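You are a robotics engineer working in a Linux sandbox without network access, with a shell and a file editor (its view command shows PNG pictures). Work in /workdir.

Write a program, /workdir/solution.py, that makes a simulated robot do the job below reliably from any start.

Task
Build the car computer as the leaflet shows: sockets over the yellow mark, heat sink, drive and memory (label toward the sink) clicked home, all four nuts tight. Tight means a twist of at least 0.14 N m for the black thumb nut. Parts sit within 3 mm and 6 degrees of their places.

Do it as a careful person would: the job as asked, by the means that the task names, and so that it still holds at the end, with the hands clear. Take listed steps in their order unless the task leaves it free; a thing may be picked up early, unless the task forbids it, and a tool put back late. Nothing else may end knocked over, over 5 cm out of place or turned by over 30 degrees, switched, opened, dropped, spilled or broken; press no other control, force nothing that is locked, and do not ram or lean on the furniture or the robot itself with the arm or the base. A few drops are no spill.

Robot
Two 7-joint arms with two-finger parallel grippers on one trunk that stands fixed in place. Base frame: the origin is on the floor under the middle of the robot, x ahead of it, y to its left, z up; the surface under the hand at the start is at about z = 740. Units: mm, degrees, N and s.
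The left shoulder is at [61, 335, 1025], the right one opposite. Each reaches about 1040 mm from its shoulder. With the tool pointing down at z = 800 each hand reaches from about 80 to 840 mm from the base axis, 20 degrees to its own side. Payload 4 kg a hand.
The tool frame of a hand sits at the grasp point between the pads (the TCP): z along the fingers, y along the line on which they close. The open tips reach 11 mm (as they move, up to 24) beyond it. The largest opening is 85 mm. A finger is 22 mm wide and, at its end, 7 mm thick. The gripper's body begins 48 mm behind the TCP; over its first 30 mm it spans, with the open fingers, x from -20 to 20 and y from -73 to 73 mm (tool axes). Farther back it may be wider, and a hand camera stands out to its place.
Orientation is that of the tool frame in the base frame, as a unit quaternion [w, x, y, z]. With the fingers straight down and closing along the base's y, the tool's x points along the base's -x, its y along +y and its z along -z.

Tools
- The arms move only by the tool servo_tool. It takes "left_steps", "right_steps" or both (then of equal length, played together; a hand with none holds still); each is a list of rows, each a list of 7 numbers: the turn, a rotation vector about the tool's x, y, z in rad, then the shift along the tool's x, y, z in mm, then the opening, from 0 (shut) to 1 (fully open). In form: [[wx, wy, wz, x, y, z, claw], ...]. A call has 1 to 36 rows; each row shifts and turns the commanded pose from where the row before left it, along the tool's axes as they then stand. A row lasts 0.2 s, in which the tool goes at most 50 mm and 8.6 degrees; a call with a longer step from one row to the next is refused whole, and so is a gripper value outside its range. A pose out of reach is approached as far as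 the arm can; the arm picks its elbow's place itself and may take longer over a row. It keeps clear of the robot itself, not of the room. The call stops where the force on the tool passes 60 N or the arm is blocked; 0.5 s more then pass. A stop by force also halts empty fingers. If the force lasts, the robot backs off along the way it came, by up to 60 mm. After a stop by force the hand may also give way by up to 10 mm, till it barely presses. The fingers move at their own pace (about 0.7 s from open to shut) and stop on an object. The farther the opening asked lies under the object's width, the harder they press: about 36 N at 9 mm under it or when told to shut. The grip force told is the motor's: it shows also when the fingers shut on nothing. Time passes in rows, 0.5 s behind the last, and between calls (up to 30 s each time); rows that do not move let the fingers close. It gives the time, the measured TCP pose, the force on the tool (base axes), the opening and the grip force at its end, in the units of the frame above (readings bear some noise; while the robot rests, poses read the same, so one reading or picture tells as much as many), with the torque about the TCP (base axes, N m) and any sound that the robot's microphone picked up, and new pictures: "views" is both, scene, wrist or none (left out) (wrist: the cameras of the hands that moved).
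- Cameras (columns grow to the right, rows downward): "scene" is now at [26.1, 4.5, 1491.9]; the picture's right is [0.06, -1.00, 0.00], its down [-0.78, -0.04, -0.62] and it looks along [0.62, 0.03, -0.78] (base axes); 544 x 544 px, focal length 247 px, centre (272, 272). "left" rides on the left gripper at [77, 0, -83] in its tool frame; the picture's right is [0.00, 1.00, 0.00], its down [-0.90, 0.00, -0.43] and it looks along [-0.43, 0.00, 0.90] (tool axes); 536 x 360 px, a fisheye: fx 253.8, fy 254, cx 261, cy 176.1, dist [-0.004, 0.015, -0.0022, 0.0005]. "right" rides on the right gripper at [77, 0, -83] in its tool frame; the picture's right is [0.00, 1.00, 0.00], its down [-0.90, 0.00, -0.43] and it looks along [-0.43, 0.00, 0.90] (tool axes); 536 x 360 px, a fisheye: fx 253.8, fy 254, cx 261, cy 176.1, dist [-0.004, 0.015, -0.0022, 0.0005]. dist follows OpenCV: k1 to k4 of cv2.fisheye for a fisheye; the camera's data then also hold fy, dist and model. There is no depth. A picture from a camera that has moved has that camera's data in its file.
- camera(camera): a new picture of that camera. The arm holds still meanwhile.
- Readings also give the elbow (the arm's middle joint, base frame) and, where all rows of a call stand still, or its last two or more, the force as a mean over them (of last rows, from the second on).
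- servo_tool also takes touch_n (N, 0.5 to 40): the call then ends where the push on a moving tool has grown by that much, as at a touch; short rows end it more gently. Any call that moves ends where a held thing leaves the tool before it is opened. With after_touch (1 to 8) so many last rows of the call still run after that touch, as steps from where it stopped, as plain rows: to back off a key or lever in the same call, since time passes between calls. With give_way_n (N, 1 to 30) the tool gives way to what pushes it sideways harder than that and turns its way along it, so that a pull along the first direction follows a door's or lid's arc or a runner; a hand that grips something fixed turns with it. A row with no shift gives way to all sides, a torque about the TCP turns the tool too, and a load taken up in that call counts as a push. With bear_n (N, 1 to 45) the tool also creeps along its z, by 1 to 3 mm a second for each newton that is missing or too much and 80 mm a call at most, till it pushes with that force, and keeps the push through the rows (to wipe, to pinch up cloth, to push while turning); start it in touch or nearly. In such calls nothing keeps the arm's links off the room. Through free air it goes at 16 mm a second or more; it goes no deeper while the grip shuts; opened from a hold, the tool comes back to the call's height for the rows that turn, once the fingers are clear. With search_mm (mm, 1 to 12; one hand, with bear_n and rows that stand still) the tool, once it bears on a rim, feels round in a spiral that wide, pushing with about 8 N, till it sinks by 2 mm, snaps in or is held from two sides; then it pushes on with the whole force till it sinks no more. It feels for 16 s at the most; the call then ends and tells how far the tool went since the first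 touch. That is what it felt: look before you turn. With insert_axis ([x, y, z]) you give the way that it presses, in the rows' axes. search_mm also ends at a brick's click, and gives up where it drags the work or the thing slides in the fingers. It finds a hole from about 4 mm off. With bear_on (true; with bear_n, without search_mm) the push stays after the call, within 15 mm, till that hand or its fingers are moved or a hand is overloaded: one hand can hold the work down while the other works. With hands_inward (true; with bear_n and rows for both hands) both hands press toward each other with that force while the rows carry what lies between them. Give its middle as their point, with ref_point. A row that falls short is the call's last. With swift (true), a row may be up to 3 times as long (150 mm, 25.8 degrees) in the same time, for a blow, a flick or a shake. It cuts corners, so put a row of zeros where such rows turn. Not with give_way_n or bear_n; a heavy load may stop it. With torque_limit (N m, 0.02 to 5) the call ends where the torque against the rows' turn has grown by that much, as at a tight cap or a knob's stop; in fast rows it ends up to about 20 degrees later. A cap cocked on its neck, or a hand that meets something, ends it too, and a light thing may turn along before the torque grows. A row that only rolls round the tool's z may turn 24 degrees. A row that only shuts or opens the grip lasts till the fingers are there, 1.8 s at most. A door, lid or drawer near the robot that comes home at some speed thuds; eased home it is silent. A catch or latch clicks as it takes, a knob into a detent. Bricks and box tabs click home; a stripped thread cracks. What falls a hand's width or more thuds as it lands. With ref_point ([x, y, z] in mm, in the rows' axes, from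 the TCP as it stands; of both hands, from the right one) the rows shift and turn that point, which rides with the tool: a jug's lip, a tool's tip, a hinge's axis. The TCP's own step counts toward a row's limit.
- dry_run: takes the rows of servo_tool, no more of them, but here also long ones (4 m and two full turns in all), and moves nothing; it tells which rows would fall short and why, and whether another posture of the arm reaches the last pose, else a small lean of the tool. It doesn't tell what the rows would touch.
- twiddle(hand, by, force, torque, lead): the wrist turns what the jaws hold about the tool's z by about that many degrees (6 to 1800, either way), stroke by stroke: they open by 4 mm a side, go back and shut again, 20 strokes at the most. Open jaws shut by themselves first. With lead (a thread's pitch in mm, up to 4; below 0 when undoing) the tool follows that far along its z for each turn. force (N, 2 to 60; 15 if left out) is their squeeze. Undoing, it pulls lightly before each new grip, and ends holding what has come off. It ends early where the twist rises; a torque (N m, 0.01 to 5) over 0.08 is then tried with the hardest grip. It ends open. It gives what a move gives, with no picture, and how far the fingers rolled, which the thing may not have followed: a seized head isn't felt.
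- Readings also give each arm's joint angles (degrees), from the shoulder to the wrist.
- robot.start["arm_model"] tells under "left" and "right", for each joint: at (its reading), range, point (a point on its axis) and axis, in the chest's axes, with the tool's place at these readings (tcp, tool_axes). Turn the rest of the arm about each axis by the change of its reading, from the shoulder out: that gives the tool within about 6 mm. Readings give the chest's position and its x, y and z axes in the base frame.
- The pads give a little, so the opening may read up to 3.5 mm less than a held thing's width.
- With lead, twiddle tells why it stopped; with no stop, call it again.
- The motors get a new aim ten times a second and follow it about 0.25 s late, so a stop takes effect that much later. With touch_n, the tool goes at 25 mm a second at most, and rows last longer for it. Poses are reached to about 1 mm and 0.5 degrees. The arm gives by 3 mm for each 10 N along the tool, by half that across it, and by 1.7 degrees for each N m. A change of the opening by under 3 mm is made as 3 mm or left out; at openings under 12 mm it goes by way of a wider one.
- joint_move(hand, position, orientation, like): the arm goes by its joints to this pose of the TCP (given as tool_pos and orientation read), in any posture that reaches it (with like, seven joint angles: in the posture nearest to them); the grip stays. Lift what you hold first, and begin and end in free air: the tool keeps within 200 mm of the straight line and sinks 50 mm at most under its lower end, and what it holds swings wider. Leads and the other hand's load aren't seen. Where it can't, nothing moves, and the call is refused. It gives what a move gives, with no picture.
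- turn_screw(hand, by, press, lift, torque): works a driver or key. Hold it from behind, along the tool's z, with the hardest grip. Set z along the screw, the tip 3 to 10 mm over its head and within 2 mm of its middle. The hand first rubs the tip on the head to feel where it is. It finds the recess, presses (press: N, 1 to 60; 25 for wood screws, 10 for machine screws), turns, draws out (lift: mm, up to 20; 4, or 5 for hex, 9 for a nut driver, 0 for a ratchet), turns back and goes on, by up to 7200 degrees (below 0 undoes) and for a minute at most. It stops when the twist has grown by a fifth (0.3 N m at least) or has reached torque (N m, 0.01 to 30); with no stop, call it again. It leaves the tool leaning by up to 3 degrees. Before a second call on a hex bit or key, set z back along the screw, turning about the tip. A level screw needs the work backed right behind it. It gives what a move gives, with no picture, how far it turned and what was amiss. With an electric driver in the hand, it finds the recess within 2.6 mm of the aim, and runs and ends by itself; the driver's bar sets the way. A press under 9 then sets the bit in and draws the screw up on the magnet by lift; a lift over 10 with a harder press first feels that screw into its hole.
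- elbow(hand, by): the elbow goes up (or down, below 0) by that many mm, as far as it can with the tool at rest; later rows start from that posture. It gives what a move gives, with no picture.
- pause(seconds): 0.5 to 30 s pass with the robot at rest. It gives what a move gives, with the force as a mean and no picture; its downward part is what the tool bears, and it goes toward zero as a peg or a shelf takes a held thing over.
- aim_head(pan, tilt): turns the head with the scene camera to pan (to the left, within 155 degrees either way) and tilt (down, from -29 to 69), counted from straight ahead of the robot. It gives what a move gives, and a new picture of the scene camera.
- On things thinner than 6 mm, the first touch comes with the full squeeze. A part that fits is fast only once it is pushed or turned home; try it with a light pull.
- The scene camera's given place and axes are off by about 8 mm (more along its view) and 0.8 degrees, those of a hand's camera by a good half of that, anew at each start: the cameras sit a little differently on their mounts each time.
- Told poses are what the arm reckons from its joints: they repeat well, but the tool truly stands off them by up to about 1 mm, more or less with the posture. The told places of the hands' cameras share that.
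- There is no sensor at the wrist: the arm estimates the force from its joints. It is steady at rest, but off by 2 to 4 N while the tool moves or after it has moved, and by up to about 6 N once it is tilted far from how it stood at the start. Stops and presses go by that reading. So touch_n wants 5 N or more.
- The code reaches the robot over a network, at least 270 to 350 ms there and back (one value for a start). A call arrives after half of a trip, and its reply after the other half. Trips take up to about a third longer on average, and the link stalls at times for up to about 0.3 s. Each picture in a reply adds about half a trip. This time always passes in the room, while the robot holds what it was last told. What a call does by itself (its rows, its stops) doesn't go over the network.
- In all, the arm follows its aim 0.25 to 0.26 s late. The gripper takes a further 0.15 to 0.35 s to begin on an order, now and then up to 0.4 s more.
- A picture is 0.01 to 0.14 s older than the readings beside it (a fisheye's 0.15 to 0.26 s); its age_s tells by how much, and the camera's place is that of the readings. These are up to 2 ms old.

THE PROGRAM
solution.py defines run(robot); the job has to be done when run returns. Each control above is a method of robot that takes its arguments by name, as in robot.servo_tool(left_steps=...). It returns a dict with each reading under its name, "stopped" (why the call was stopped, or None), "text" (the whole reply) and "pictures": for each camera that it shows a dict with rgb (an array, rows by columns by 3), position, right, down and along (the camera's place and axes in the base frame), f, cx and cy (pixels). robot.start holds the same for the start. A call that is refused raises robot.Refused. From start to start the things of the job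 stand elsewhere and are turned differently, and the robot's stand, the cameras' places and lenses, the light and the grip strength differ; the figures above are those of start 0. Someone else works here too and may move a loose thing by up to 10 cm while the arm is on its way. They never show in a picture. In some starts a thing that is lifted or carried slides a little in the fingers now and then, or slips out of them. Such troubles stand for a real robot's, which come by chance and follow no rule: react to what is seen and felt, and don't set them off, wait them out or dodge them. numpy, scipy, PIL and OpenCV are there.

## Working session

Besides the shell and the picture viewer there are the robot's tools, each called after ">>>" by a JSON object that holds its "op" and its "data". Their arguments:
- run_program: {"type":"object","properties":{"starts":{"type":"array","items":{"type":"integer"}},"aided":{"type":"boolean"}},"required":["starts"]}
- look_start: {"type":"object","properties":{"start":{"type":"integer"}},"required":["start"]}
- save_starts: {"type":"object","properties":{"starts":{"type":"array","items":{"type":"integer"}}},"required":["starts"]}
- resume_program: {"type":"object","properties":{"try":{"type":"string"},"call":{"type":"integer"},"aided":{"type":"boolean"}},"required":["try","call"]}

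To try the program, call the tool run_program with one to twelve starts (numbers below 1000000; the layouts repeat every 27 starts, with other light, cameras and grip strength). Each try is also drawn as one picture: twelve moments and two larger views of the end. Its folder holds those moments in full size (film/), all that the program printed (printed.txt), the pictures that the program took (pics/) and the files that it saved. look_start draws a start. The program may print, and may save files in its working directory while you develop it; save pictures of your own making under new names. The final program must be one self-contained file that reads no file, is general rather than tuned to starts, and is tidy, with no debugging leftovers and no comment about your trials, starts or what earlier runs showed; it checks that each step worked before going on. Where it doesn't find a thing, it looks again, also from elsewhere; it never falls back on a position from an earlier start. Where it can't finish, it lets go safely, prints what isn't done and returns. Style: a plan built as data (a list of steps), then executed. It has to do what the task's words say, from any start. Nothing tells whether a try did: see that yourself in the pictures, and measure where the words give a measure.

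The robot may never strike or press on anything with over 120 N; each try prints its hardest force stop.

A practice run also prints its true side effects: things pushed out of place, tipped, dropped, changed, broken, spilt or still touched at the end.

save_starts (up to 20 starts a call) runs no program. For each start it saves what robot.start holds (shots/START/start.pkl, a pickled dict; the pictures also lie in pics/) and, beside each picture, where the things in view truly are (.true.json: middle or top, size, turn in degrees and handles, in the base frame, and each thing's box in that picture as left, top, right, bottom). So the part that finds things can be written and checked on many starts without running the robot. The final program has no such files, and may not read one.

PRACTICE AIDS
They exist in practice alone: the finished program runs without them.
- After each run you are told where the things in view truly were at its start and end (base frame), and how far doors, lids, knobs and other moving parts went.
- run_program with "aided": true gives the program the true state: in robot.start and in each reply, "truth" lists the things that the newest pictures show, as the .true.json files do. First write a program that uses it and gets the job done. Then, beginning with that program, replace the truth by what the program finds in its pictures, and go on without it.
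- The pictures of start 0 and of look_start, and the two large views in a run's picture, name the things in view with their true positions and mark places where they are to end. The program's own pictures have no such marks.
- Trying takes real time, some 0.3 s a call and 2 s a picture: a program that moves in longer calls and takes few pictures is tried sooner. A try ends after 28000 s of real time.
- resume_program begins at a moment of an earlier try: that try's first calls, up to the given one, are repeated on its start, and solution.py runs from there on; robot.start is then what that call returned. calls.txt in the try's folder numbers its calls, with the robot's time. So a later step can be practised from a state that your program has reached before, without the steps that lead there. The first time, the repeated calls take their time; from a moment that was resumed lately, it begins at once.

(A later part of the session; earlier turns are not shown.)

```bash
cd /workdir; cut -c1-220 runs/016_start7/log.txt | head -12; cut -c1-220 runs/016_start8/log.txt | head -24; cat runs/016_start7/calls.txt; cat dev/fk.py
```

```text
[0|0] start 7 ({'heat sink': [(0.1, 30), (0.3, 35), (0.9, 30)]}, 'drive')
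[0|0] === begin finding the parts
[1|2]   r joint 0 like=[-15.466562633803386, 22.361466151251918, -37.58620598859123, 88.66478737877547, 14.032880202924195, 73.64039429546031, 156.01177043640354] position=[483.1, -249.6, 1019.3] orientation=[0.001, 0.00
[1|2]  swing right cpu 0.2 [-26.4  28.2 -57.4  88.3  24.2  76.7 146.5] -> [-15.6  22.4 -37.7  88.6  14.1  73.7 155.9]
[2|4]   r servo 5 [ 472.8 -269.6 1015.6] r-157 l1 e1389 F [-0.7 -0.3  0.3] w85.2 stopped in row 5 (right hand): the arm was blocked (upper arm on something outside); the commanded pose is now
[2|4]      TEXT [-34.6  30.9 -68.1  91.4  29.8  77.7 175.5] ["right joints allow a turn about the tool's z of: [360.0, -30.0]", 'the right upper arm leant on something, up to 38 N', 'stops so far: 1']
[2|4]  swing right cpu 0.1 [-34.6  30.9 -68.1  91.4  29.8  77.7 175.5] -> [-34.6  30.9 -68.1  91.4  29.8  77.7 175.5]
[2|4]  swing right cpu 0.1 [-34.6  30.9 -68.1  91.4  29.8  77.7 175.5] -> [-34.6  30.9 -68.1  91.4  29.8  77.7 175.5]
[2|4]  swing right cpu 0.1 [-34.6  30.9 -68.1  91.4  29.8  77.7 175.5] -> [-34.6  30.9 -68.1  91.4  29.8  77.7 175.5]
[2|4]  swing right cpu 0.1 [-34.6  30.9 -68.1  91.4  29.8  77.7 175.5] -> [-34.6  30.9 -68.1  91.4  29.8  77.7 175.5]
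[2|4]  swing right cpu 0.1 [-34.6  30.9 -68.1  91.4  29.8  77.7 175.5] -> [-34.6  30.9 -68.1  91.4  29.8  77.7 175.5]
[3|11]  swing right cpu 0.1 [-34.5  30.8 -67.8  91.4  29.6  77.6 175.4] -> [-34.5  30.8 -67.8  91.4  29.6  77.6 175.4]
[0|0] === begin finding the parts
[0|0]  swing right cpu 0.3 [-15.8  15.  -47.9  87.2  11.1  82.7 147.5] -> [-15.8  15.  -47.9  87.2  11.1  82.7 147.5]
[2|5]   r joint 0 like=[-37.81378720225114, 38.142680214535574, -95.17348400061942, 91.18637832729472, 37.95884800434809, 91.99174122565356, 162.18068948453993] position=[421.0, -228.4, 1066.5] orientation=[0.002, -0.335
[2|5]      TEXT [-37.   27.3 -83.2  91.2  29.   86.1 172.4] ['the right upper arm leant on something, up to 60 N', 'hardest press of base, trunk or arm so far: 59 N', 'stops so far: 1']
[3|7]   r joint 0 like=[-33.30451536673935, 50.37603186730377, -108.78702096222939, 91.26831136199162, 48.61746814414749, 103.2579166417294, 149.26014007822747] position=[421.0, -228.4, 1066.5] orientation=[0.002, -0.335
[3|7]      TEXT [-36.1  28.1 -85.1  91.4  30.3  87.6 171. ] ['the right upper arm leant on something, up to 47 N', 'hardest press of base, trunk or arm so far: 59 N', 'stops so far: 2']
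[4|9]   r joint 0 like=[-25.903976284269955, 61.9399578161803, -122.11133963654054, 91.43148722117527, 57.27612400805804, 116.94865608524414, 137.307149917908] position=[421.0, -228.4, 1066.5] orientation=[0.002, -0.335,
[4|9]      TEXT [-34.5  30.  -88.7  91.5  32.6  90.8 167.9] ['the right upper arm leant on something, up to 50 N', 'hardest press of base, trunk or arm so far: 59 N', 'stops so far: 3']
[4|9]  swing right cpu 0.1 [-37.8  26.7 -80.   91.2  26.3  84.2 175.4] -> [-34.5  30.  -88.7  91.5  32.6  90.8 167.9]
[5|11]   r joint 0 like=[-31.53357778881877, 42.25787473630198, -102.72975922906524, 91.54255058496149, 43.294725407712605, 100.64909161104114, 154.3553248429054] position=[400.4, -214.2, 1076.4] orientation=[-0.007, -0.
[5|11]      TEXT [-33.1  33.4 -93.9  91.5  36.4  94.3 163. ] ['the right upper arm leant on something, up to 40 N', 'hardest press of base, trunk or arm so far: 59 N', 'stops so far: 4']
[6|13]   r joint 0 like=[-25.02387969176399, 54.422915197210806, -115.8112109429414, 91.66634567639557, 52.20861288851225, 113.31661818165534, 141.3957177021615] position=[400.4, -214.2, 1076.4] orientation=[-0.007, -0.3
[6|13]      TEXT [-33.3  30.3 -91.7  91.8  34.4  92.8 165.4] ['the right upper arm leant on something, up to 43 N', 'hardest press of base, trunk or arm so far: 59 N', 'stops so far: 5']
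[6|13]  swing right cpu 0.1 [-34.5  30.  -88.7  91.5  32.6  90.8 167.9] -> [-33.3  30.3 -91.7  91.8  34.4  92.8 165.4]
[7|16]   r joint 0 like=[-29.279208062228278, 42.731360475298295, -105.2208693240758, 91.8587391063953, 44.71457668375803, 103.25498541248385, 151.74128385467162] position=[392.1, -208.2, 1082.4] orientation=[-0.003, -0.
[7|16]      TEXT [-31.8  32.9 -95.7  91.9  37.3  95.8 161.7] ['the right upper arm leant on something, up to 36 N', 'hardest press of base, trunk or arm so far: 59 N', 'stops so far: 6']
[8|18]   r joint 0 like=[-22.072687732800247, 54.811279870055216, -117.9993833904689, 91.99332593524511, 53.021871303446446, 116.29477800583892, 138.67657626235336] position=[392.1, -208.2, 1082.4] orientation=[-0.003, -
[8|18]      TEXT [ -27.1   37.6 -100.6   90.9   41.9  100.4  154.4] ['the right upper arm leant on something, up to 59 N', 'hardest press of base, trunk or arm so far: 59 N', 'stops so far: 7']
[8|18]  swing right cpu 0.1 [-33.3  30.3 -91.7  91.8  34.4  92.8 165.4] -> [ -27.1   37.6 -100.6   90.9   41.9  100.4  154.4]
[9|20]   r joint 0 like=[-20.771443054498267, 49.90549393480209, -113.53709272902982, 91.0091185350249, 50.996725062066275, 112.76385092994768, 141.21802647340914] position=[386.8, -189.7, 1089.5] orientation=[0.004, -0.
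[9|20]  swing right cpu 0.1 [ -27.1   37.6 -100.6   90.9   41.9  100.4  154.4] -> [ -21.2   48.9 -112.1   90.7   50.2  111.8  142.9]
[9|20]  swing right cpu 0.1 [ -21.2   48.9 -112.1   90.7   50.2  111.8  142.9] -> [ -21.2   48.9 -112.1   90.7   50.2  111.8  142.9]
[9|20]  swing right cpu 0.1 [ -21.2   48.9 -112.1   90.7   50.2  111.8  142.9] -> [ -21.2   48.9 -112.1   90.7   50.2  111.8  142.9]
[10|26]  swing right cpu 0.1 [ -21.2   48.8 -112.1   90.7   50.2  111.7  142.9] -> [ -21.2   48.8 -112.1   90.7   50.2  111.7  142.9]
1 2.0 s joint_move
2 4.1 s servo_tool
3 10.6 s servo_tool
exec(open('/workdir/dev/env.py').read())
import re
def chain(model,chest,q):
    P=np.array(model['point'],float); A=np.array(model['axis'],float); T=np.eye(4); pts=[]
    for p,a,q0,qq in zip(P,A,model['at'],q):
        pts.append(apply(T,p)); T=T@frame(p,spin(a,qq-q0))@frame(-p)
    tcp=apply(T,np.array(model['tcp'])); R=T[:3,:3]@np.array(model['tool_axes']).T
    return np.array(pts+[tcp])+chest,R
if __name__=='__main__':
  W={4:(668.6,-83.6,-1.2),8:(607.8,21.9,0),20:(607.2,21.2,0.1),23:(708.1,-77.4,0.1)}
  np.set_printoptions(precision=0)
  for s,(wx,wy,wa) in W.items():
    d=pickle.load(open(f'/workdir/shots/{s}/start.pkl','rb')); back=inverse(flat(wx,wy,0,wa))
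    L=open(f'/workdir/runs/014_start{s}/log.txt').read().splitlines()
    for a,b in zip(L,L[1:]):
        if 'blocked' in a and 'TEXT' in b and '!!' not in a:
            q=[float(x) for x in re.search(r'TEXT \[([^\]]*)\]',b).group(1).split()]
            pts,R=chain(d['arm_model']['right'],np.array(d['chest position']),q)
            print(s,re.search(r'\((\w+ ?\w*) on',a).group(1),'elbow',pts[3],'wrist',pts[5],'tcp',pts[7],'| work y: elbow',apply(back,pts[3])[1].round(),'wrist',apply(back,pts[5])[1].round())
```

```bash
cd /workdir; ls; ls src dev; wc -l src/*; cat src/06_arm.py
```

```text
__pycache__
dev
pics
runs
shots
solution.py
src
src_014
start0
tab.py
v
dev:
ba.py
basetrack.py
cal_off.py
drops.py
e1.py
e2.py
e3.py
e4.py
e5.py
e6.py
e7.py
e8.py
env.py
fk.py
holds.py
hooks.py
lib0.py
m1.pkl
meas1.py
meas2.py
meas3.py
mk.sh
mounts.pkl
ortho0.py
plan_off.py
pr.sh
seat_off.py
short.py
starts.py
stock_off.py
sub.py
sum.sh
t.py
util.py
wall.py

src:
00_head.py
01_geom.py
02_shapes.py
03_vision.py
04_parts.py
05_search.py
06_arm.py
07_bench.py
08_planner.py
09_job.py
   13 src/00_head.py
   92 src/01_geom.py
  181 src/02_shapes.py
  185 src/03_vision.py
  175 src/04_parts.py
  220 src/05_search.py
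  320 src/06_arm.py
  168 src/07_bench.py
  146 src/08_planner.py
  437 src/09_job.py
 1937 total
# ---------------------------------------------------------------- arms

ROOF = TABLE + 108  # a hand or load above this height clears all that is on the bench
STIFFNESS = 1.5  # N/mm
ELBOW_RADIUS = 78
HAND_BALLS = np.array([(0, 0, -309, 68), (70, 0, -94, 72), (0, 0, -45, 85)])  # round wrist, camera and fingers


class Trouble(Exception):
    """Something did not go as it should."""


class Blocked(Trouble):
    """A hand could not get to where it was sent."""


def tool_pose(at, yaw, lean=(0, 0, 0)):
    """Fingers down, turned by yaw (0: camera toward the robot), then leant by a rotation vector."""
    return frame(at, rotation(lean) @ spin(UP, yaw) @ FINGERS_DOWN)


def backed(tool, distance):
    return shifted(tool, -distance * tool[:3, 2])


def view_pose(target, distance, yaw, pitch, roll):
    """A tool pose from which the camera sees the target just above the fingers."""
    tool = tool_pose((0, 0, 0), yaw) @ frame(turn=spin((1, 0, 0), roll) @ spin((0, 1, 0), pitch))
    return shifted(tool, target - apply(tool @ CAMERA_IN_TOOL, distance * unit((0, -0.14, 1))))


class Walls:
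    """Planes that the arms keep off, each given by a point and the direction away from it."""

    def __init__(self, points, normals):
        self.normals = unit(normals)
        self.offsets = (self.normals * points).sum(1)

    def clearance(self, points):
        return (points @ self.normals.T - self.offsets).min(-1)


class Linkage:
    """An arm's joints. The robot turns them as little as it can, so its postures can be foreseen."""

    def __init__(self, model, chest):
        self.points, self.axes = np.add(model["point"], chest), np.array(model["axis"])
        self.at, self.limits = np.array(model["at"]), np.array(model["range"])[:, 1]
        self.tool = frame(np.add(model["tcp"], chest), np.transpose(model["tool_axes"]))

    def chain(self, angles):
        """The joints' places, the tool's pose and how each joint moves it (in radians and 300 mm)."""
        moved, points, axes = np.eye(4), [], []
        for point, axis, change in zip(self.points, self.axes, angles - self.at):
            points.append(apply(moved, point))
            axes.append(moved[:3, :3] @ axis)
            turn = spin(axis, change)
            moved = moved @ frame(point - turn @ point, turn)
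        tool = moved @ self.tool
        return np.array(points), tool, np.c_[np.cross(axes, tool[:3, 3] - points) / 300, axes].T

    def toward(self, angles, goal):
        for share in (0.5, 1, 1):
            _, tool, slopes = self.chain(angles)
            miss = np.r_[np.degrees(goal[:3, 3] - tool[:3, 3]) / 300, rotation_vector(goal[:3, :3] @ tool[:3, :3].T)]
            angles = angles + share * slopes.T @ np.linalg.solve(slopes @ slopes.T + 1e-4 * np.eye(6), miss)
        return angles

    def swings(self, angles):
        """Runs of postures, each a small step from the last, that swing the elbow while the tool stays put."""
        _, tool, slopes = self.chain(angles)
        free, runs = np.linalg.svd(slopes)[2][-1], [[]]
        for way in (free, -free):
            run, posture = [], angles
            for _ in range(9):
                posture = self.toward(posture + 28 * way, tool)
                if (np.abs(posture) > self.limits - 2)[::2].any() or (np.abs(posture) > self.limits).any():
                    break
                run = [*run, posture]
                runs.append(run)
                onward = np.linalg.svd(self.chain(posture)[2])[2][-1]
                way = onward * np.sign(onward @ way)
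        return runs


class Arm:
    def __init__(self, robot, name, readings):
        self.robot, self.name, self.readings = robot, name, readings
        self.linkage = Linkage(robot.start["arm_model"][name], robot.start["chest position"])
        joints = self.linkage.points
        self.shoulder, self.hand = joints[1], math.dist(self.linkage.tool[:3, 3], joints[5])
        self.upper, self.fore = math.dist(joints[1], joints[3]), math.dist(joints[3], joints[5])
        self.side = 1 if name == "left" else -1
        outward = np.array([[0, self.side, 0]])
        self.walls = Walls(self.shoulder + 180 * outward, -outward)  # assumed until the bench has been seen
        self.shunned = []  # tool poses that have led to trouble
        self.camera, self.bias = Camera(), np.zeros(3)
        self.claw, self.clicked = 85.0, False
        self.load, self.width = None, 0.0
        self.held = self.gripped = np.eye(4)  # the load's pose in the tool's frame: as last seen, and as taken
        self.aim = self.pose  # the pose last commanded, from which the next rows count

    def read(self, key):
        return np.array(self.readings[f"{self.name}_{key}"], float)

    @property
    def opening(self):
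        return float(self.read("grip_width"))

    @property
    def pose(self):
        w, x, y, z = self.read("orientation")
        return frame(self.read("tool_pos") + self.bias, Rotation.from_quat([x, y, z, w]).as_matrix())

    def call(self, control, **arguments):
        try:
            reply = getattr(self.robot, control)(**arguments)
        except self.robot.Refused as refusal:
            raise Blocked(f"the robot refused a move: {refusal}") from None
        self.readings.update(reply)
        stopped = reply.get("stopped") or ""
        if control != "camera" and ("now the measured one" in stopped or control != "servo_tool"):
            self.aim = self.pose
        self.clicked |= any(line.startswith("heard") and ("snap" in line or "click" in line)
                            for line in reply["text"].splitlines())
        if self.load:
            self.load.pose = self.pose @ self.held
            if self.opening < 0.6 * self.width or "left the tool" in stopped:
                thing, self.load = self.load, None
                thing.lose()
                raise Trouble(f"the {thing.kind.name} slipped out of the fingers")
        return reply

    # ---- what is within reach

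    def wrist(self, tools):
        """Where the wrist is, seen from the shoulder, for one tool pose or an array of them."""
        return tools[..., :3, 3] - self.hand * tools[..., :3, 2] - self.shoulder

    def spare(self, tools):
        return self.upper + self.fore - np.linalg.norm(self.wrist(tools), axis=-1)

    def bearing(self, tools):
        wrist = self.wrist(tools)
        return np.degrees(np.arctan2(wrist[..., 1], wrist[..., 0]))

    def roll(self, tools):
        """The tool's yaw, counted from the middle of the wrist's range."""
        yaw = np.arctan2(-tools[..., 1, 0] - tools[..., 0, 1], tools[..., 1, 1] - tools[..., 0, 0])
        return wrap(np.degrees(yaw) - self.bearing(tools) - 180)

    def off_walls(self, tools):
        return np.all([self.walls.clearance(tools[..., :3, :] @ (*ball[:3], 1)) > ball[3] for ball in HAND_BALLS], 0)

    def strain(self, tools):
        """How awkward each tool pose is with the elbow up; infinite where it is out of reach."""
        wrist, spare = self.wrist(tools), np.minimum(self.spare(tools), self.spare(tools + frame(40 * UP) - np.eye(4)))
        span, bearing = np.linalg.norm(wrist, axis=-1), np.radians(self.bearing(tools))
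        dip = np.arccos(wrist[..., 2] / span) + np.arccos(
            np.clip((span ** 2 + self.fore ** 2 - self.upper ** 2) / (2 * span * self.fore), -1, 1))
        forearm = np.stack([np.sin(dip) * np.cos(bearing), np.sin(dip) * np.sin(bearing), np.cos(dip)], -1)
        bend = np.degrees(np.arccos(np.clip((forearm * tools[..., :3, 2]).sum(-1), -1, 1)))
        lean = np.degrees(np.arccos(np.clip(-tools[..., 2, 2], -1, 1)))
        roll = np.abs(self.roll(tools))
        cost = 0.03 * roll + 0.3 * lean + 0.4 * sum(np.maximum(0, excess) for excess in (
            45 - spare, roll - 110, bend - 95, 20 - bend, 380 - span))
        for pose in self.shunned:
            cost = cost + 25 * (np.abs(tools - pose)[..., :3, :] < (0.35, 0.35, 0.35, 45)).all((-1, -2))
        on_side = self.side * (self.shoulder + wrist)[..., 1] > -170
        possible = (spare > 6) & (span > 300) & (roll < 155) & (bend < 110) & (lean < 66) & on_side
        return np.where(possible & self.off_walls(tools) & self.off_walls(tools @ frame(-50 * UP)), cost, np.inf)

    def within_reach(self, tool, spare=5):
        """The pose, drawn toward the shoulder as far as it has to be."""
        for _ in range(150):
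            if self.spare(tool) >= spare:
                return tool
            tool = shifted(tool, -2 * unit(self.wrist(tool) * (1, 1, 0)))
        raise Blocked(f"a place lies far out of the {self.name} arm's reach")

    def lowest(self, tool):
        """The height of the lowest point of the hand and its load."""
        points = hand_body(round(self.claw)).points
        if self.load:
            points = np.r_[points, apply(self.held, self.load.kind.points)]
        return apply(tool, points)[:, 2].min()

    # ---- minding the elbow

    def foresee(self, angles, path):
        """Along a path: the room between elbow and walls, and how uneasy the posture is (above 1: too much)."""
        rooms, uneases = [], []
        for pose in path:
            angles = self.linkage.toward(angles, self.within_reach(pose, 12))
            elbow, wrist = self.linkage.chain(angles)[0][[3, 5]] - self.shoulder
            across = unit(np.cross(UP, wrist))
            swivel = math.degrees(math.atan2(abs(elbow @ across), elbow @ np.cross(unit(wrist), across)))
            rooms.append(self.walls.clearance(self.shoulder + elbow) - ELBOW_RADIUS)
            uneases.append(max(swivel / 45, 1.5 - rooms[-1] / 40, 1.1 + (abs(angles) - self.linkage.limits).max() / 40))
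        return np.array(rooms), np.array(uneases)

    def swing_elbow(self, path):
        """Takes up, with the tool at rest, the posture from which the path is easiest."""
        angles = self.read("joint angles")

        def cost(run):
            excess = np.maximum(self.foresee([angles, *run][-1], path)[1] - 0.7, 0)
            return np.average(excess ** 2, weights=0.9 ** np.arange(len(path))) + 0.002 * len(run)

        place = {"position": self.read("tool_pos").tolist(), "orientation": self.read("orientation").tolist()}
        for posture in min(self.linkage.swings(angles), key=cost):
            self.call("joint_move", hand=self.name, like=posture.tolist(), **place)

    def fly(self, *goals, speed):
        """Moves by way of high goals, halting up there to swing the elbow aside where that is needed."""
        path, done = [self.aim, *self.path(goals, speed, 8)], 0
        high = [k for k, pose in enumerate(path) if self.lowest(pose) > ROOF - 5]
        for halt in [*high[:-1:5], *high[-1:], len(path) - 1]:
            rooms, uneases = self.foresee(self.read("joint angles"), path[done:])
            if uneases.max() <= 1:
                halt = len(path) - 1
            if rooms[:halt + 1 - done].min() < min(rooms[0], 5):
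                raise Blocked(f"the {self.name} elbow would meet a wall")
            if halt > done:
                self.glide(path[done + 1:halt + 1])
            done = halt
            if done == len(path) - 1:
                return
            self.swing_elbow(path[done:])

    # ---- moving

    def path(self, goals, speed, turn):
        """Poses along straight runs through the goals, turning the way round which keeps off the wrist's stop."""
        path, last, roll = [], self.aim, self.roll(self.aim)
        if abs(roll) > 140 and roll * self.read("joint angles")[6] > 0:  # it has gone past the half turn
            roll -= math.copysign(360, roll)
        yaw0 = self.bearing(last) + 180 + roll
        for goal in goals:
            yaw1 = self.bearing(goal) + 180 + self.roll(goal)
            lean0, lean1 = (rotation_vector(swing(-UP, pose[:3, 2])) for pose in (last, goal))
            if gap(last, goal)[1] < 10:
                yaw1 = yaw0 + wrap(yaw1 - yaw0)
            start, way = last[:3, 3], goal[:3, 3] - last[:3, 3]
            angle = abs(yaw1 - yaw0) + np.linalg.norm(lean1 - lean0)
            count = max(1, math.ceil(max(np.linalg.norm(way) / speed, angle / turn)))
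            path += [tool_pose(start + share * way, yaw0 + share * (yaw1 - yaw0), lean0 + share * (lean1 - lean0))
                     for share in np.arange(1, count + 1) / count]
            last, yaw0 = path[-1], yaw1
            if np.linalg.norm(way) > 20:
                path.append(last)
        return path

    def play(self, path, **options):
        """Sends the tool through the poses, one to a row, and tells why it was stopped, if it was."""
        for first in range(0, len(path), 36):
            rows = []
            for pose in path[first:first + 36]:
                step, self.aim = inverse(self.aim) @ pose, pose
                rows.append(np.r_[np.radians(rotation_vector(step[:3, :3])), step[:3, 3], self.claw / 85].tolist())
            stopped = self.call("servo_tool", **{f"{self.name}_steps": rows}, views="none", **options)["stopped"]
            if stopped:
                return stopped
        return None

    def glide(self, path):
        """Follows a path through free air; where the tool ends up corrects what is known of its aim."""
        stopped = self.play(path)
        distance, angle = gap(self.aim, self.pose)
        offset = inverse(self.aim) @ self.pose
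        share = 1.0 if stopped or distance > 1.8 or angle > 1.2 else 0.3
        self.aim = nudged(self.aim, share * np.r_[offset[:3, 3], rotation_vector(offset[:3, :3])])
        if stopped:
            raise Blocked(f"the {self.name} arm was {stopped}")

    def move(self, *goals, speed, turn=8.0):
        self.glide(self.path(goals, speed, turn))

    def settle(self, goal):
        """Moves to a nearby pose, and again if it is missed."""
        for _ in range(3):
            self.move(goal, speed=15)
            if gap(goal, self.pose)[0] < 0.9:
                return
        if gap(goal, self.pose)[0] > 3:
            raise Blocked(f"the {self.name} arm fell short")

    def feel(self, goal, speed, force=9):
        """Goes toward the goal till it is there or something holds it up; tells how far it is left short."""
        way = unit(goal[:3, 3] - self.aim[:3, 3])
        left = np.inf
        for _ in range(6):
            stopped = self.play(self.path([goal], speed, 3), touch_n=force)
            left, before = (goal[:3, 3] - self.pose[:3, 3]) @ way, left
            if stopped:
                self.aim = shifted(goal, -left * way)
            if not stopped or before - left < 1 or left < 1:
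                break
        return left

    def press(self, force, **options):
        """Bears straight down with this force, which leaves the aim below the tool by what the arm gives."""
        self.play([self.aim] * 5, bear_n=force, insert_axis=(-self.pose[2, :3]).tolist(), **options)
        over = self.pose if options else self.aim
        self.aim = raised(over, self.pose[2, 3] - over[2, 3] - max(self.read("ft_force")[2], 0) / STIFFNESS)

    def grip(self, opening):
        self.claw = float(min(opening, 85))
        self.play([self.aim])
        return self.opening

    def look(self):
        shot = Shot(self.call("camera", camera=self.name)["pictures"][self.name], self.camera, self.opening)
        drift = shot.tool[:3, 3] - self.pose[:3, 3]
        self.bias, self.aim = self.bias + drift, shifted(self.aim, drift)
        if self.load:
            self.load.pose = shot.tool @ self.held
        return shot
```

```bash
cd /workdir; cat src/09_job.py
```

```text
# ---------------------------------------------------------------- doing the work

NUT_TORQUE, THREAD_PITCH = 0.25, 0.7

# Views as (yaw from the wrist's middle, pitch, roll).
CLOSE_VIEWS = ((-40, -4, 0), (40, -4, 0))
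FURTHER_VIEWS = ((-105, -15, 0), (0, 12, 0), (105, -15, 0))
CALIBRATION_VIEWS = ((130, -15, 0), (70, -10, 0), (30, 0, 20), (0, 0, 0), (-30, 0, -20), (-70, -10, 0), (-130, -15, 0))


class Job:
    def __init__(self, robot):
        readings = dict(robot.start)
        self.arms = [Arm(robot, name, readings) for name in ("left", "right")]
        self.bench = Bench()
        self.planner = Planner(self.bench, self.arms)
        self.attempt = 0  # how often the present step has been tried before
        self.origin = None  # where the thing last taken lay
        self.rolled = 0.0  # how far the present nut has been turned

    # ---- getting about and looking

    def travel(self, arm, goal):
        """Goes up, over and down to the goal, with the other arm out of the way."""
        for other in self.arms:
            if other is not arm:
                self.park(other)
        try:
            self.hop(arm, goal)
        except Blocked:
            arm.shunned.append(goal)
            raise

    def hop(self, arm, goal):
        ends = (arm.pose, goal)
        height = max(pose[2, 3] + ROOF - arm.lowest(pose) for pose in ends)
        vias = [arm.within_reach(raised(pose, height - pose[2, 3])) for pose in ends if pose[2, 3] < height - 4]
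        arm.fly(*vias, goal, speed=30 if arm.load else 45)

    def park(self, arm):
        place = (430, 360 * arm.side, 1000)
        if math.dist(arm.pose[:3, 3], place) > 20:
            self.hop(arm, tool_pose(place, 180))

    def nearest_arm(self, point):
        return min(self.arms, key=lambda arm: math.dist(arm.shoulder, point))

    def view(self, arm, target, angles, distance):
        """A picture of the target from as near as is safe, leaning as the reach and the walls ask."""
        bearing = heading(target - arm.shoulder)
        yaw = bearing + 180 + angles[0] + 12 * (0, 1, -1)[self.attempt % 3]
        if not arm.load:
            arm.claw = 85.0
        for aside, lean in itertools.product((0, 12, 24, 36), range(0, 41, 8)):
            over = frame(target, spin((1, 0, 0), -aside) @ spin(spin(UP, bearing)[:, 1], -lean)) @ frame(-target)
            for far in range(distance, 400, 5):
                tool = over @ view_pose(target, far, yaw, *angles[1:])
                if arm.spare(tool) > 20 and arm.off_walls(tool) and arm.lowest(tool) > ROOF:
                    self.travel(arm, tool)
                    arm.play([arm.aim])
                    return arm.look()
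        raise Blocked(f"the {arm.name} camera cannot get a view")

    def views(self, arm, targets, angles, distance=185):
        """Pictures of each target from each angle, leaving out those that the arm cannot get to."""
        shots = []
        for target, angle in itertools.product(targets, angles):
            with contextlib.suppress(Blocked):
                shots.append(self.view(arm, np.array(target, float), angle, distance))
        return shots

    def survey(self):
        shots, places = [], ((420, 300), (570, 300), (720, 300), (720, 80), (570, 80), (420, 80))
        for arm in self.arms:
            own = self.views(arm, [(x, arm.side * y, TABLE) for x, y in places], [(0, 8, 0)], 280)
            if own:
                arm.camera.balance(own)
            shots += own
        return shots

    def locate(self, arm, thing):
        """Looks closely where a loose thing was; gives it as it lies now, or None."""
        centre, shots = thing.middle, []
        for angles, radius in ((CLOSE_VIEWS, 60), (FURTHER_VIEWS, 130)):
            shots += self.views(arm, [centre], angles)
            if angles is CLOSE_VIEWS and not thing.match:
                continue
            seen = self.bench.refresh(shots, centre, radius, thing.kind)
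            near = min(seen, key=lambda new: math.dist(new.middle, centre), default=None)
            if near and math.dist(near.middle, centre) < 40 and (lies_flat(near.pose) or angles is FURTHER_VIEWS):
                return near
        return None

    def measure(self, thing, shots, slack, reaches=(6, 4, 2.5, 1.5, 1.5), least=0.4):
        """Fits a known thing anew to the pictures; tells whether it matched."""
        covers = covers_of(other for other in self.bench.others(thing) if other.kind is not WORK
                           and math.dist(other.middle, thing.middle) < 130)
        guess = levelled(thing.pose) if thing.fitted else thing.pose
        pose, share = fit(thing.kind.solids, guess, shots, slack, reaches, covers)
        if share > least:
            self.bench.update(thing, pose)
        return share > least

    def find_assembly(self, arm, seat):
        """Measures the thing that has this seat; looks round for it if it has gone."""
        thing, shots = self.bench.the(seat.on), []
        for angles in (CLOSE_VIEWS, FURTHER_VIEWS):
            shots += self.views(arm, [thing.middle], angles, 200)
            if shots and self.measure(thing, shots, (4, 4, 0.5, 0.3, 0.3, 4), (9, 6, 4, 2.5, 1.5, 1.5)):
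                return shots
        if not shots or not self.bench.find_again(shots):
            raise Trouble("the assembly is not to be seen")
        return shots

    def sits(self, arm, step, proud):
        """Whether new pictures show a part in the step's seat, at most this far above it."""
        shots = self.find_assembly(arm, step.seat)
        for angles in ((), FURTHER_VIEWS):
            shots += self.views(arm, [apply(self.bench.place(step.seat), step.kind.middle)], angles)
            height = self.bench.height_in(step.kind, step.seat, shots)
            if height is not None and -3.5 < height < proud:
                return True
        return False

    # ---- taking and letting go

    def pick(self, way):
        arm, thing, grasp = way.arm, way.thing, way.grasp
        thing.pose, held = way.start, inverse(grasp.pose)
        depth = tip_reach(grasp.width) - apply(held, thing.kind.points)[:, 2].min()
        arm.claw = float(grasp.width + SLACK_OPEN)
        self.travel(arm, arm.within_reach(backed(thing.pose @ grasp.pose, depth + 12)))
        edge_on = thing.kind is CARD and tilt_of(thing.pose) < 10
        slack, least = ((0.3, 0.1, 0.1, 0.1, 0.1, 0.3), 0.1) if edge_on else ((2, 2, 0.3, 0.3, 0.3, 2), 0.3)
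        arm.shunned.append(thing.pose @ grasp.pose)  # unless it goes well
        if not self.measure(thing, [arm.look()], slack, (6, 4, 2.5, 1.5), least):
            raise Trouble(f"the {thing.kind.name} is no longer where it was seen")
        goal = thing.pose @ grasp.pose
        arm.settle(backed(goal, depth + 3))
        if arm.feel(raised(goal, -grasp.dip), 4, 11) > 2.5 + grasp.dip:
            raise Trouble(f"the fingers were held up on the way down to the {thing.kind.name}")
        arm.width = arm.grip(0)
        if not -min(4, grasp.width / 2) < arm.width - grasp.width < 3:
            raise Trouble(f"the fingers did not close on the {thing.kind.name} as they should")
        arm.held = arm.gripped = frame(-(inverse(goal) @ arm.pose)[:3, 3] * (1, 0, 1)) @ held
        arm.load, self.origin = thing, thing.pose
        arm.shunned.pop()
        arm.move(raised(arm.aim, 14), speed=4)

    def check_hold(self, way, shot):
        """Measures how the part sits in the fingers, unless they hide most of it."""
        arm, kind = way.arm, way.thing.kind
        if kind in (CARD, DRIVE):
            return
        pivot = shot.tool @ inverse(way.grasp.pose) @ way.grasp.pinch
        guess = shot.tool @ arm.gripped
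        pose, share = fit(kind.solids, guess, [shot], (0.4, 0.2, 2, 0.3, 0.6, 0.4), (5, 3, 1.5, 1.5), pivot=pivot)
        if share > 0.3:
            arm.held, arm.load.pose = inverse(shot.tool) @ pose, pose

    def release(self, arm):
        """Opens the fingers a little and draws them clear."""
        thing, arm.load = arm.load, None
        depth = tip_reach(arm.opening) - apply(arm.held, thing.kind.points)[:, 2].min()
        arm.grip(arm.opening + SLACK_RELEASE)
        arm.move(arm.within_reach(backed(arm.pose, depth + 8)), speed=10)

    def set_down(self, arm, pose):
        """Lowers the load from just above this pose till it stands, and lets go."""
        goal = pose @ inverse(arm.held)
        arm.settle(raised(goal, 9))
        arm.feel(raised(goal, -1), 2)
        self.release(arm)

    def put_down(self, way):
        arm, holder = way.arm, way.thing.kind.holder
        if holder and tilt_of(way.goal) < 5:
            return self.slide_on(way, holder)
        self.travel(arm, raised(way.goal @ inverse(arm.held), 20))
        self.check_hold(way, arm.look())
        self.set_down(arm, way.goal)

    def recover(self):
        """Leaves both hands empty and clear of the work: what is held goes back where it was taken."""
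        for arm in self.arms:
            if arm.load:
                with contextlib.suppress(Trouble):
                    self.hop(arm, raised(self.origin @ inverse(arm.held), 20))
                    self.set_down(arm, self.origin)
            if arm.load:
                arm.feel(raised(arm.aim, TABLE - arm.lowest(arm.aim)), 4)
                self.release(arm)
            if arm.lowest(arm.pose) < ROOF - 5:
                arm.grip(max(arm.claw, arm.opening + SLACK_RELEASE * (arm.claw < 1)))
                arm.move(arm.within_reach(backed(arm.pose, 40)), speed=10)

    def choose(self, step):
        """The loose part to take next, and the arm for it: first one that fell or is in the way, else the easiest."""
        if not self.bench.loose(step.kind):
            self.bench.take_stock(self.survey())
        things, base = self.bench.loose(step.kind), self.bench.the(BASE)
        if not things:
            raise Trouble(f"no loose {step.kind.name} is to be seen")
        things = [thing for thing in things if not thing.match or base.covers(thing.middle)] or things
        ways = [self.planner.direct(thing, thing.pose, step.seat) for thing in things if thing.match]
        if any(ways):
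            way = min(filter(None, ways), key=lambda way: way.cost - 20 * way.thing.match)
            return way.arm, way.thing
        thing = max(things, key=lambda thing: thing.pose[2, 2] + thing.match)
        return self.nearest_arm(thing.middle), thing

    def fetch(self, step):
        """Takes a part in the grasp that its seat needs, after setting it upright or nearer if need be."""
        for _ in range(8):
            thing = self.locate(*self.choose(step))
            if thing:
                way, final = self.planner.route(thing, step.seat)
                self.pick(way)
                if final:
                    return way
                self.put_down(way)
        raise Trouble(f"the {step.kind.name} could not be taken")

    # ---- putting a part in

    def bring(self, way, seat):
        """Carries the part to just above its entry; gives the tool's pose for when it is home."""
        arm, on, twin = way.arm, self.bench.the(seat.on), inverse(self.bench.place(seat)) @ way.goal

        def home():
            return self.bench.place(seat) @ twin @ inverse(arm.held)

        for _ in range(3):
            self.travel(arm, arm.within_reach(raised(home(), max(ROOF - arm.lowest(home()), seat.entry + 6))))
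            shot = arm.look()
            self.check_hold(way, shot)
            if self.measure(on, [shot], (2, 2, 0.3, 0.15, 0.15, 1.5), least=0.3):
                break
            self.find_assembly(arm, seat)
        else:
            raise Trouble(f"the place for the {way.thing.kind.name} is not to be seen")
        arm.move(raised(home(), seat.entry + 6), speed=12)
        shot = arm.look()
        self.check_hold(way, shot)
        self.measure(on, [shot], (0.7, 0.7, 0.2, 0.1, 0.1, 0.5), (3, 2, 1.5), 0.3)
        arm.settle(raised(home(), seat.entry + 3))
        return home()

    def enter(self, way, seat, depth):
        """Brings the part and lowers it this far into its entry, feeling round for it if need be."""
        arm = way.arm
        for _ in range(2):
            home = self.bring(way, seat)
            arm.clicked = False
            arm.feel(raised(home, max(seat.entry - 7, -2)), 1.5)
            for search in ({}, {"search_mm": 3}):
                if arm.pose[2, 3] - home[2, 3] > seat.entry - depth and not arm.clicked:
                    arm.press(10, **search)
            if arm.pose[2, 3] - home[2, 3] < seat.entry - depth or arm.clicked:
                return home
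            way = way._replace(goal=home @ arm.held)
        raise Trouble(f"the {way.thing.kind.name} would not go in")

    def slide_on(self, way, seat):
        """Lowers a part over the studs, or into its holder."""
        arm, home = way.arm, self.enter(way, seat, 3.2)
        arm.feel(raised(arm.aim, home[2, 3] - 0.5 - arm.aim[2, 3]), 4)
        for search in ({}, {"search_mm": 2}):
            if arm.pose[2, 3] - home[2, 3] > 4:
                arm.press(8, **search)
        if arm.pose[2, 3] - home[2, 3] > 4 and way.thing.kind is not SPACER:
            raise Trouble(f"the {way.thing.kind.name} sticks on the studs")
        self.release(arm)

    def plug_in(self, way, seat):
        """Sets a part in its socket and pushes it, harder each time, till it clicks."""
        arm = way.arm
        self.enter(way, seat, {SINK: -1.5, DRIVE: 3, CARD: 1.5}[way.thing.kind])
        for force in (20, 28, 36, 45):
            if not arm.clicked:
                arm.press(force)
        self.release(arm)

    def set_on(self, way, seat):
        """Sets a nut on the start of its thread."""
        arm, home = way.arm, self.enter(way, seat, 2)
        arm.press(5)
        if arm.pose[2, 3] - home[2, 3] < 1.2:
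            raise Trouble("the nut went past its stud")
        arm.load, self.rolled = None, 0.0
        arm.grip(arm.opening + SLACK_RELEASE)

    # ---- making it fast

    def inspect(self, arm, step):
        if not self.sits(arm, step, 4):
            raise Trouble(f"the {step.kind.name} does not sit in its place")

    def stand_over(self, arm, point, opening):
        """Brings the fingers, straight down, to just above a point of the assembly."""
        arm.claw = opening
        tool = tool_pose(point, heading(point - arm.shoulder) + 180)
        self.travel(arm, arm.within_reach(raised(tool, 25)))
        arm.settle(raised(tool, 8))
        return tool

    def push_home(self, arm, step):
        """Presses on top of a part with shut fingers till it clicks, unless it has."""
        if arm.clicked:
            return
        top = apply(self.bench.place(step.seat), (0, 0, step.kind.bounds.high[2] + tip_reach(0)))
        tool = self.stand_over(arm, top + 3 * UP, 0.0)
        arm.feel(raised(tool, -5), 2)
        for force in (25, 35, 45, 45):
            if not arm.clicked:
                arm.press(force)
        arm.move(raised(tool, 15), speed=5)
        if not arm.clicked:
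            raise Trouble(f"the {step.kind.name} did not click")

    def tighten(self, arm, step):
        """Turns a nut down till it is tight."""
        home = apply(self.bench.place(step.seat), NUT.grasps[0].pose[:3, 3])
        if math.dist(arm.pose[:3, 3], home) > 12:
            self.stand_over(arm, home + 10 * UP, 22.0 + SLACK_OPEN)
        for _ in range(8):
            height = max(4.2 - THREAD_PITCH * self.rolled / 360, 0)
            arm.settle(frame(home + height * UP, swing(arm.pose[:3, 2], -UP) @ arm.pose[:3, :3]))
            reply = arm.call("twiddle", hand=arm.name, by=900, lead=THREAD_PITCH, torque=NUT_TORQUE)
            arm.claw = arm.opening
            turned = float(re.search(r"fingers rolled: (-?[\d.]+)", reply["text"]).group(1))
            self.rolled += turned
            if arm.opening < 20:
                raise Trouble("the nut came off its stud")
            if "torque" in (reply["stopped"] or "") and turned < 45:
                break
        else:
            raise Trouble("the nut does not get tight")
        arm.move(raised(arm.pose, 25), speed=10)
        if self.rolled < 1500:
            self.inspect(arm, step)

    # ---- the steps

    def look_round(self, step):
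        """Finds the base plate, learns from it how the cameras sit, then finds all the rest."""
        shots = self.survey()
        self.bench.take_stock(shots, [BASE])
        base = self.bench.the(BASE)
        for arm in self.arms:
            arm.walls = self.bench.walls()
        for arm in reversed(self.arms):
            views = self.views(arm, [base.middle], CALIBRATION_VIEWS, 210)
            if len(views) < 4:
                raise Trouble(f"the {arm.name} camera cannot see the base plate from enough sides")
            (base.pose,), share = calibrate([(BASE.solids, base.pose)], views)
            if share < 0.55:
                arm.camera.remount(np.zeros(6))
                raise Trouble(f"the {arm.name} camera's pictures of the base plate do not agree")
        self.bench.refresh(views, base.middle, 20, BASE)
        self.bench.take_stock(shots, known=self.bench.loose(BASE))

    def lay_base(self, step):
        """Moves the base plate, if need be, to where it lies flat, faces the robot and is within reach."""
        for _ in range(4):
            if not self.bench.loose(BASE):
                self.bench.take_stock(self.survey())
            base = self.bench.the(BASE)
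            ways = (self.planner.best_way(base, base.pose, BASE.grasps, [site]) for site in self.planner.sites())
            way = next(filter(None, itertools.islice(ways, 25)), None)
            if way is None:
                break
            try:
                self.pick(way)
                way.arm.move(*self.planner.low_path(way), speed=10, turn=4)
                self.set_down(way.arm, way.goal)
            finally:
                self.recover()
                self.locate(way.arm, base)
        base = self.bench.the(BASE)
        if tilt_of(base.pose) > 2:
            raise Trouble("the base plate does not lie flat")
        base.fitted = True

    def install(self, step):
        """Puts a part in its seat, unless an earlier attempt has left one there, and makes it fast."""
        arm = self.nearest_arm(self.bench.place(step.seat)[:3, 3])
        if self.attempt:
            self.bench.upset.add(step.kind)
        if self.attempt and self.sits(arm, step, 7):
            arm.clicked = False
        else:
            way = self.fetch(step)
            arm = way.arm
            step.put_in(self, way, step.seat)
        step.make_fast(self, arm, step)
        self.bench.count_in(step.kind, step.seat)


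Step = namedtuple("Step", "name action kind seat put_in make_fast", defaults=(None,) * 4)
SLIDING, CLICKING, SCREWING = (Job.slide_on, Job.inspect), (Job.plug_in, Job.push_home), (Job.set_on, Job.tighten)
PLAN = [
    Step("finding the parts", Job.look_round),
    Step("base plate", Job.lay_base),
    Step("main board", Job.install, BOARD, Seat(BASE, frame((0, 0, 11.6)), 58), *SLIDING),
    Step("heat sink", Job.install, SINK, Seat(BOARD, frame((0, 16, 3)), 3), *CLICKING),
    Step("drive", Job.install, DRIVE, Seat(BOARD, frame((0, -33, 2)), 7), *CLICKING),
    Step("memory", Job.install, CARD, Seat(BOARD, frame((40, 0, 1)), 6.5), *CLICKING),
    *[Step(f"spacer {number}", Job.install, SPACER, Seat(BASE, frame((*stud, 11.6)), 56.4), *SLIDING)
      for number, stud in enumerate(STUDS, 1)],
    Step("top plate", Job.install, PLATE, Seat(BASE, frame((0, 0, 59.6)), 11.4), *SLIDING),
    *[Step(f"nut {number}", Job.install, NUT, Seat(PLATE, frame((*stud, 0)), 8.4), *SCREWING)
      for number, stud in enumerate(STUDS, 1)],
]
ATTEMPTS = 6


def carry_out(job, step):
    """Does one step, trying again after trouble; tells whether it got done."""
    for job.attempt in range(ATTEMPTS):
        try:
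            step.action(job, step)
            return True
        except Trouble as trouble:
            print(f"{step.name}: {trouble}")
            with contextlib.suppress(Trouble):
                job.recover()
    return False


def run(robot):
    job = Job(robot)
    undone = list(itertools.dropwhile(lambda step: carry_out(job, step), PLAN))
    for arm in job.arms:
        with contextlib.suppress(Trouble):
            job.park(arm)
    print("Not done: " + ", ".join(step.name for step in undone) if undone else "The computer is built.")
```

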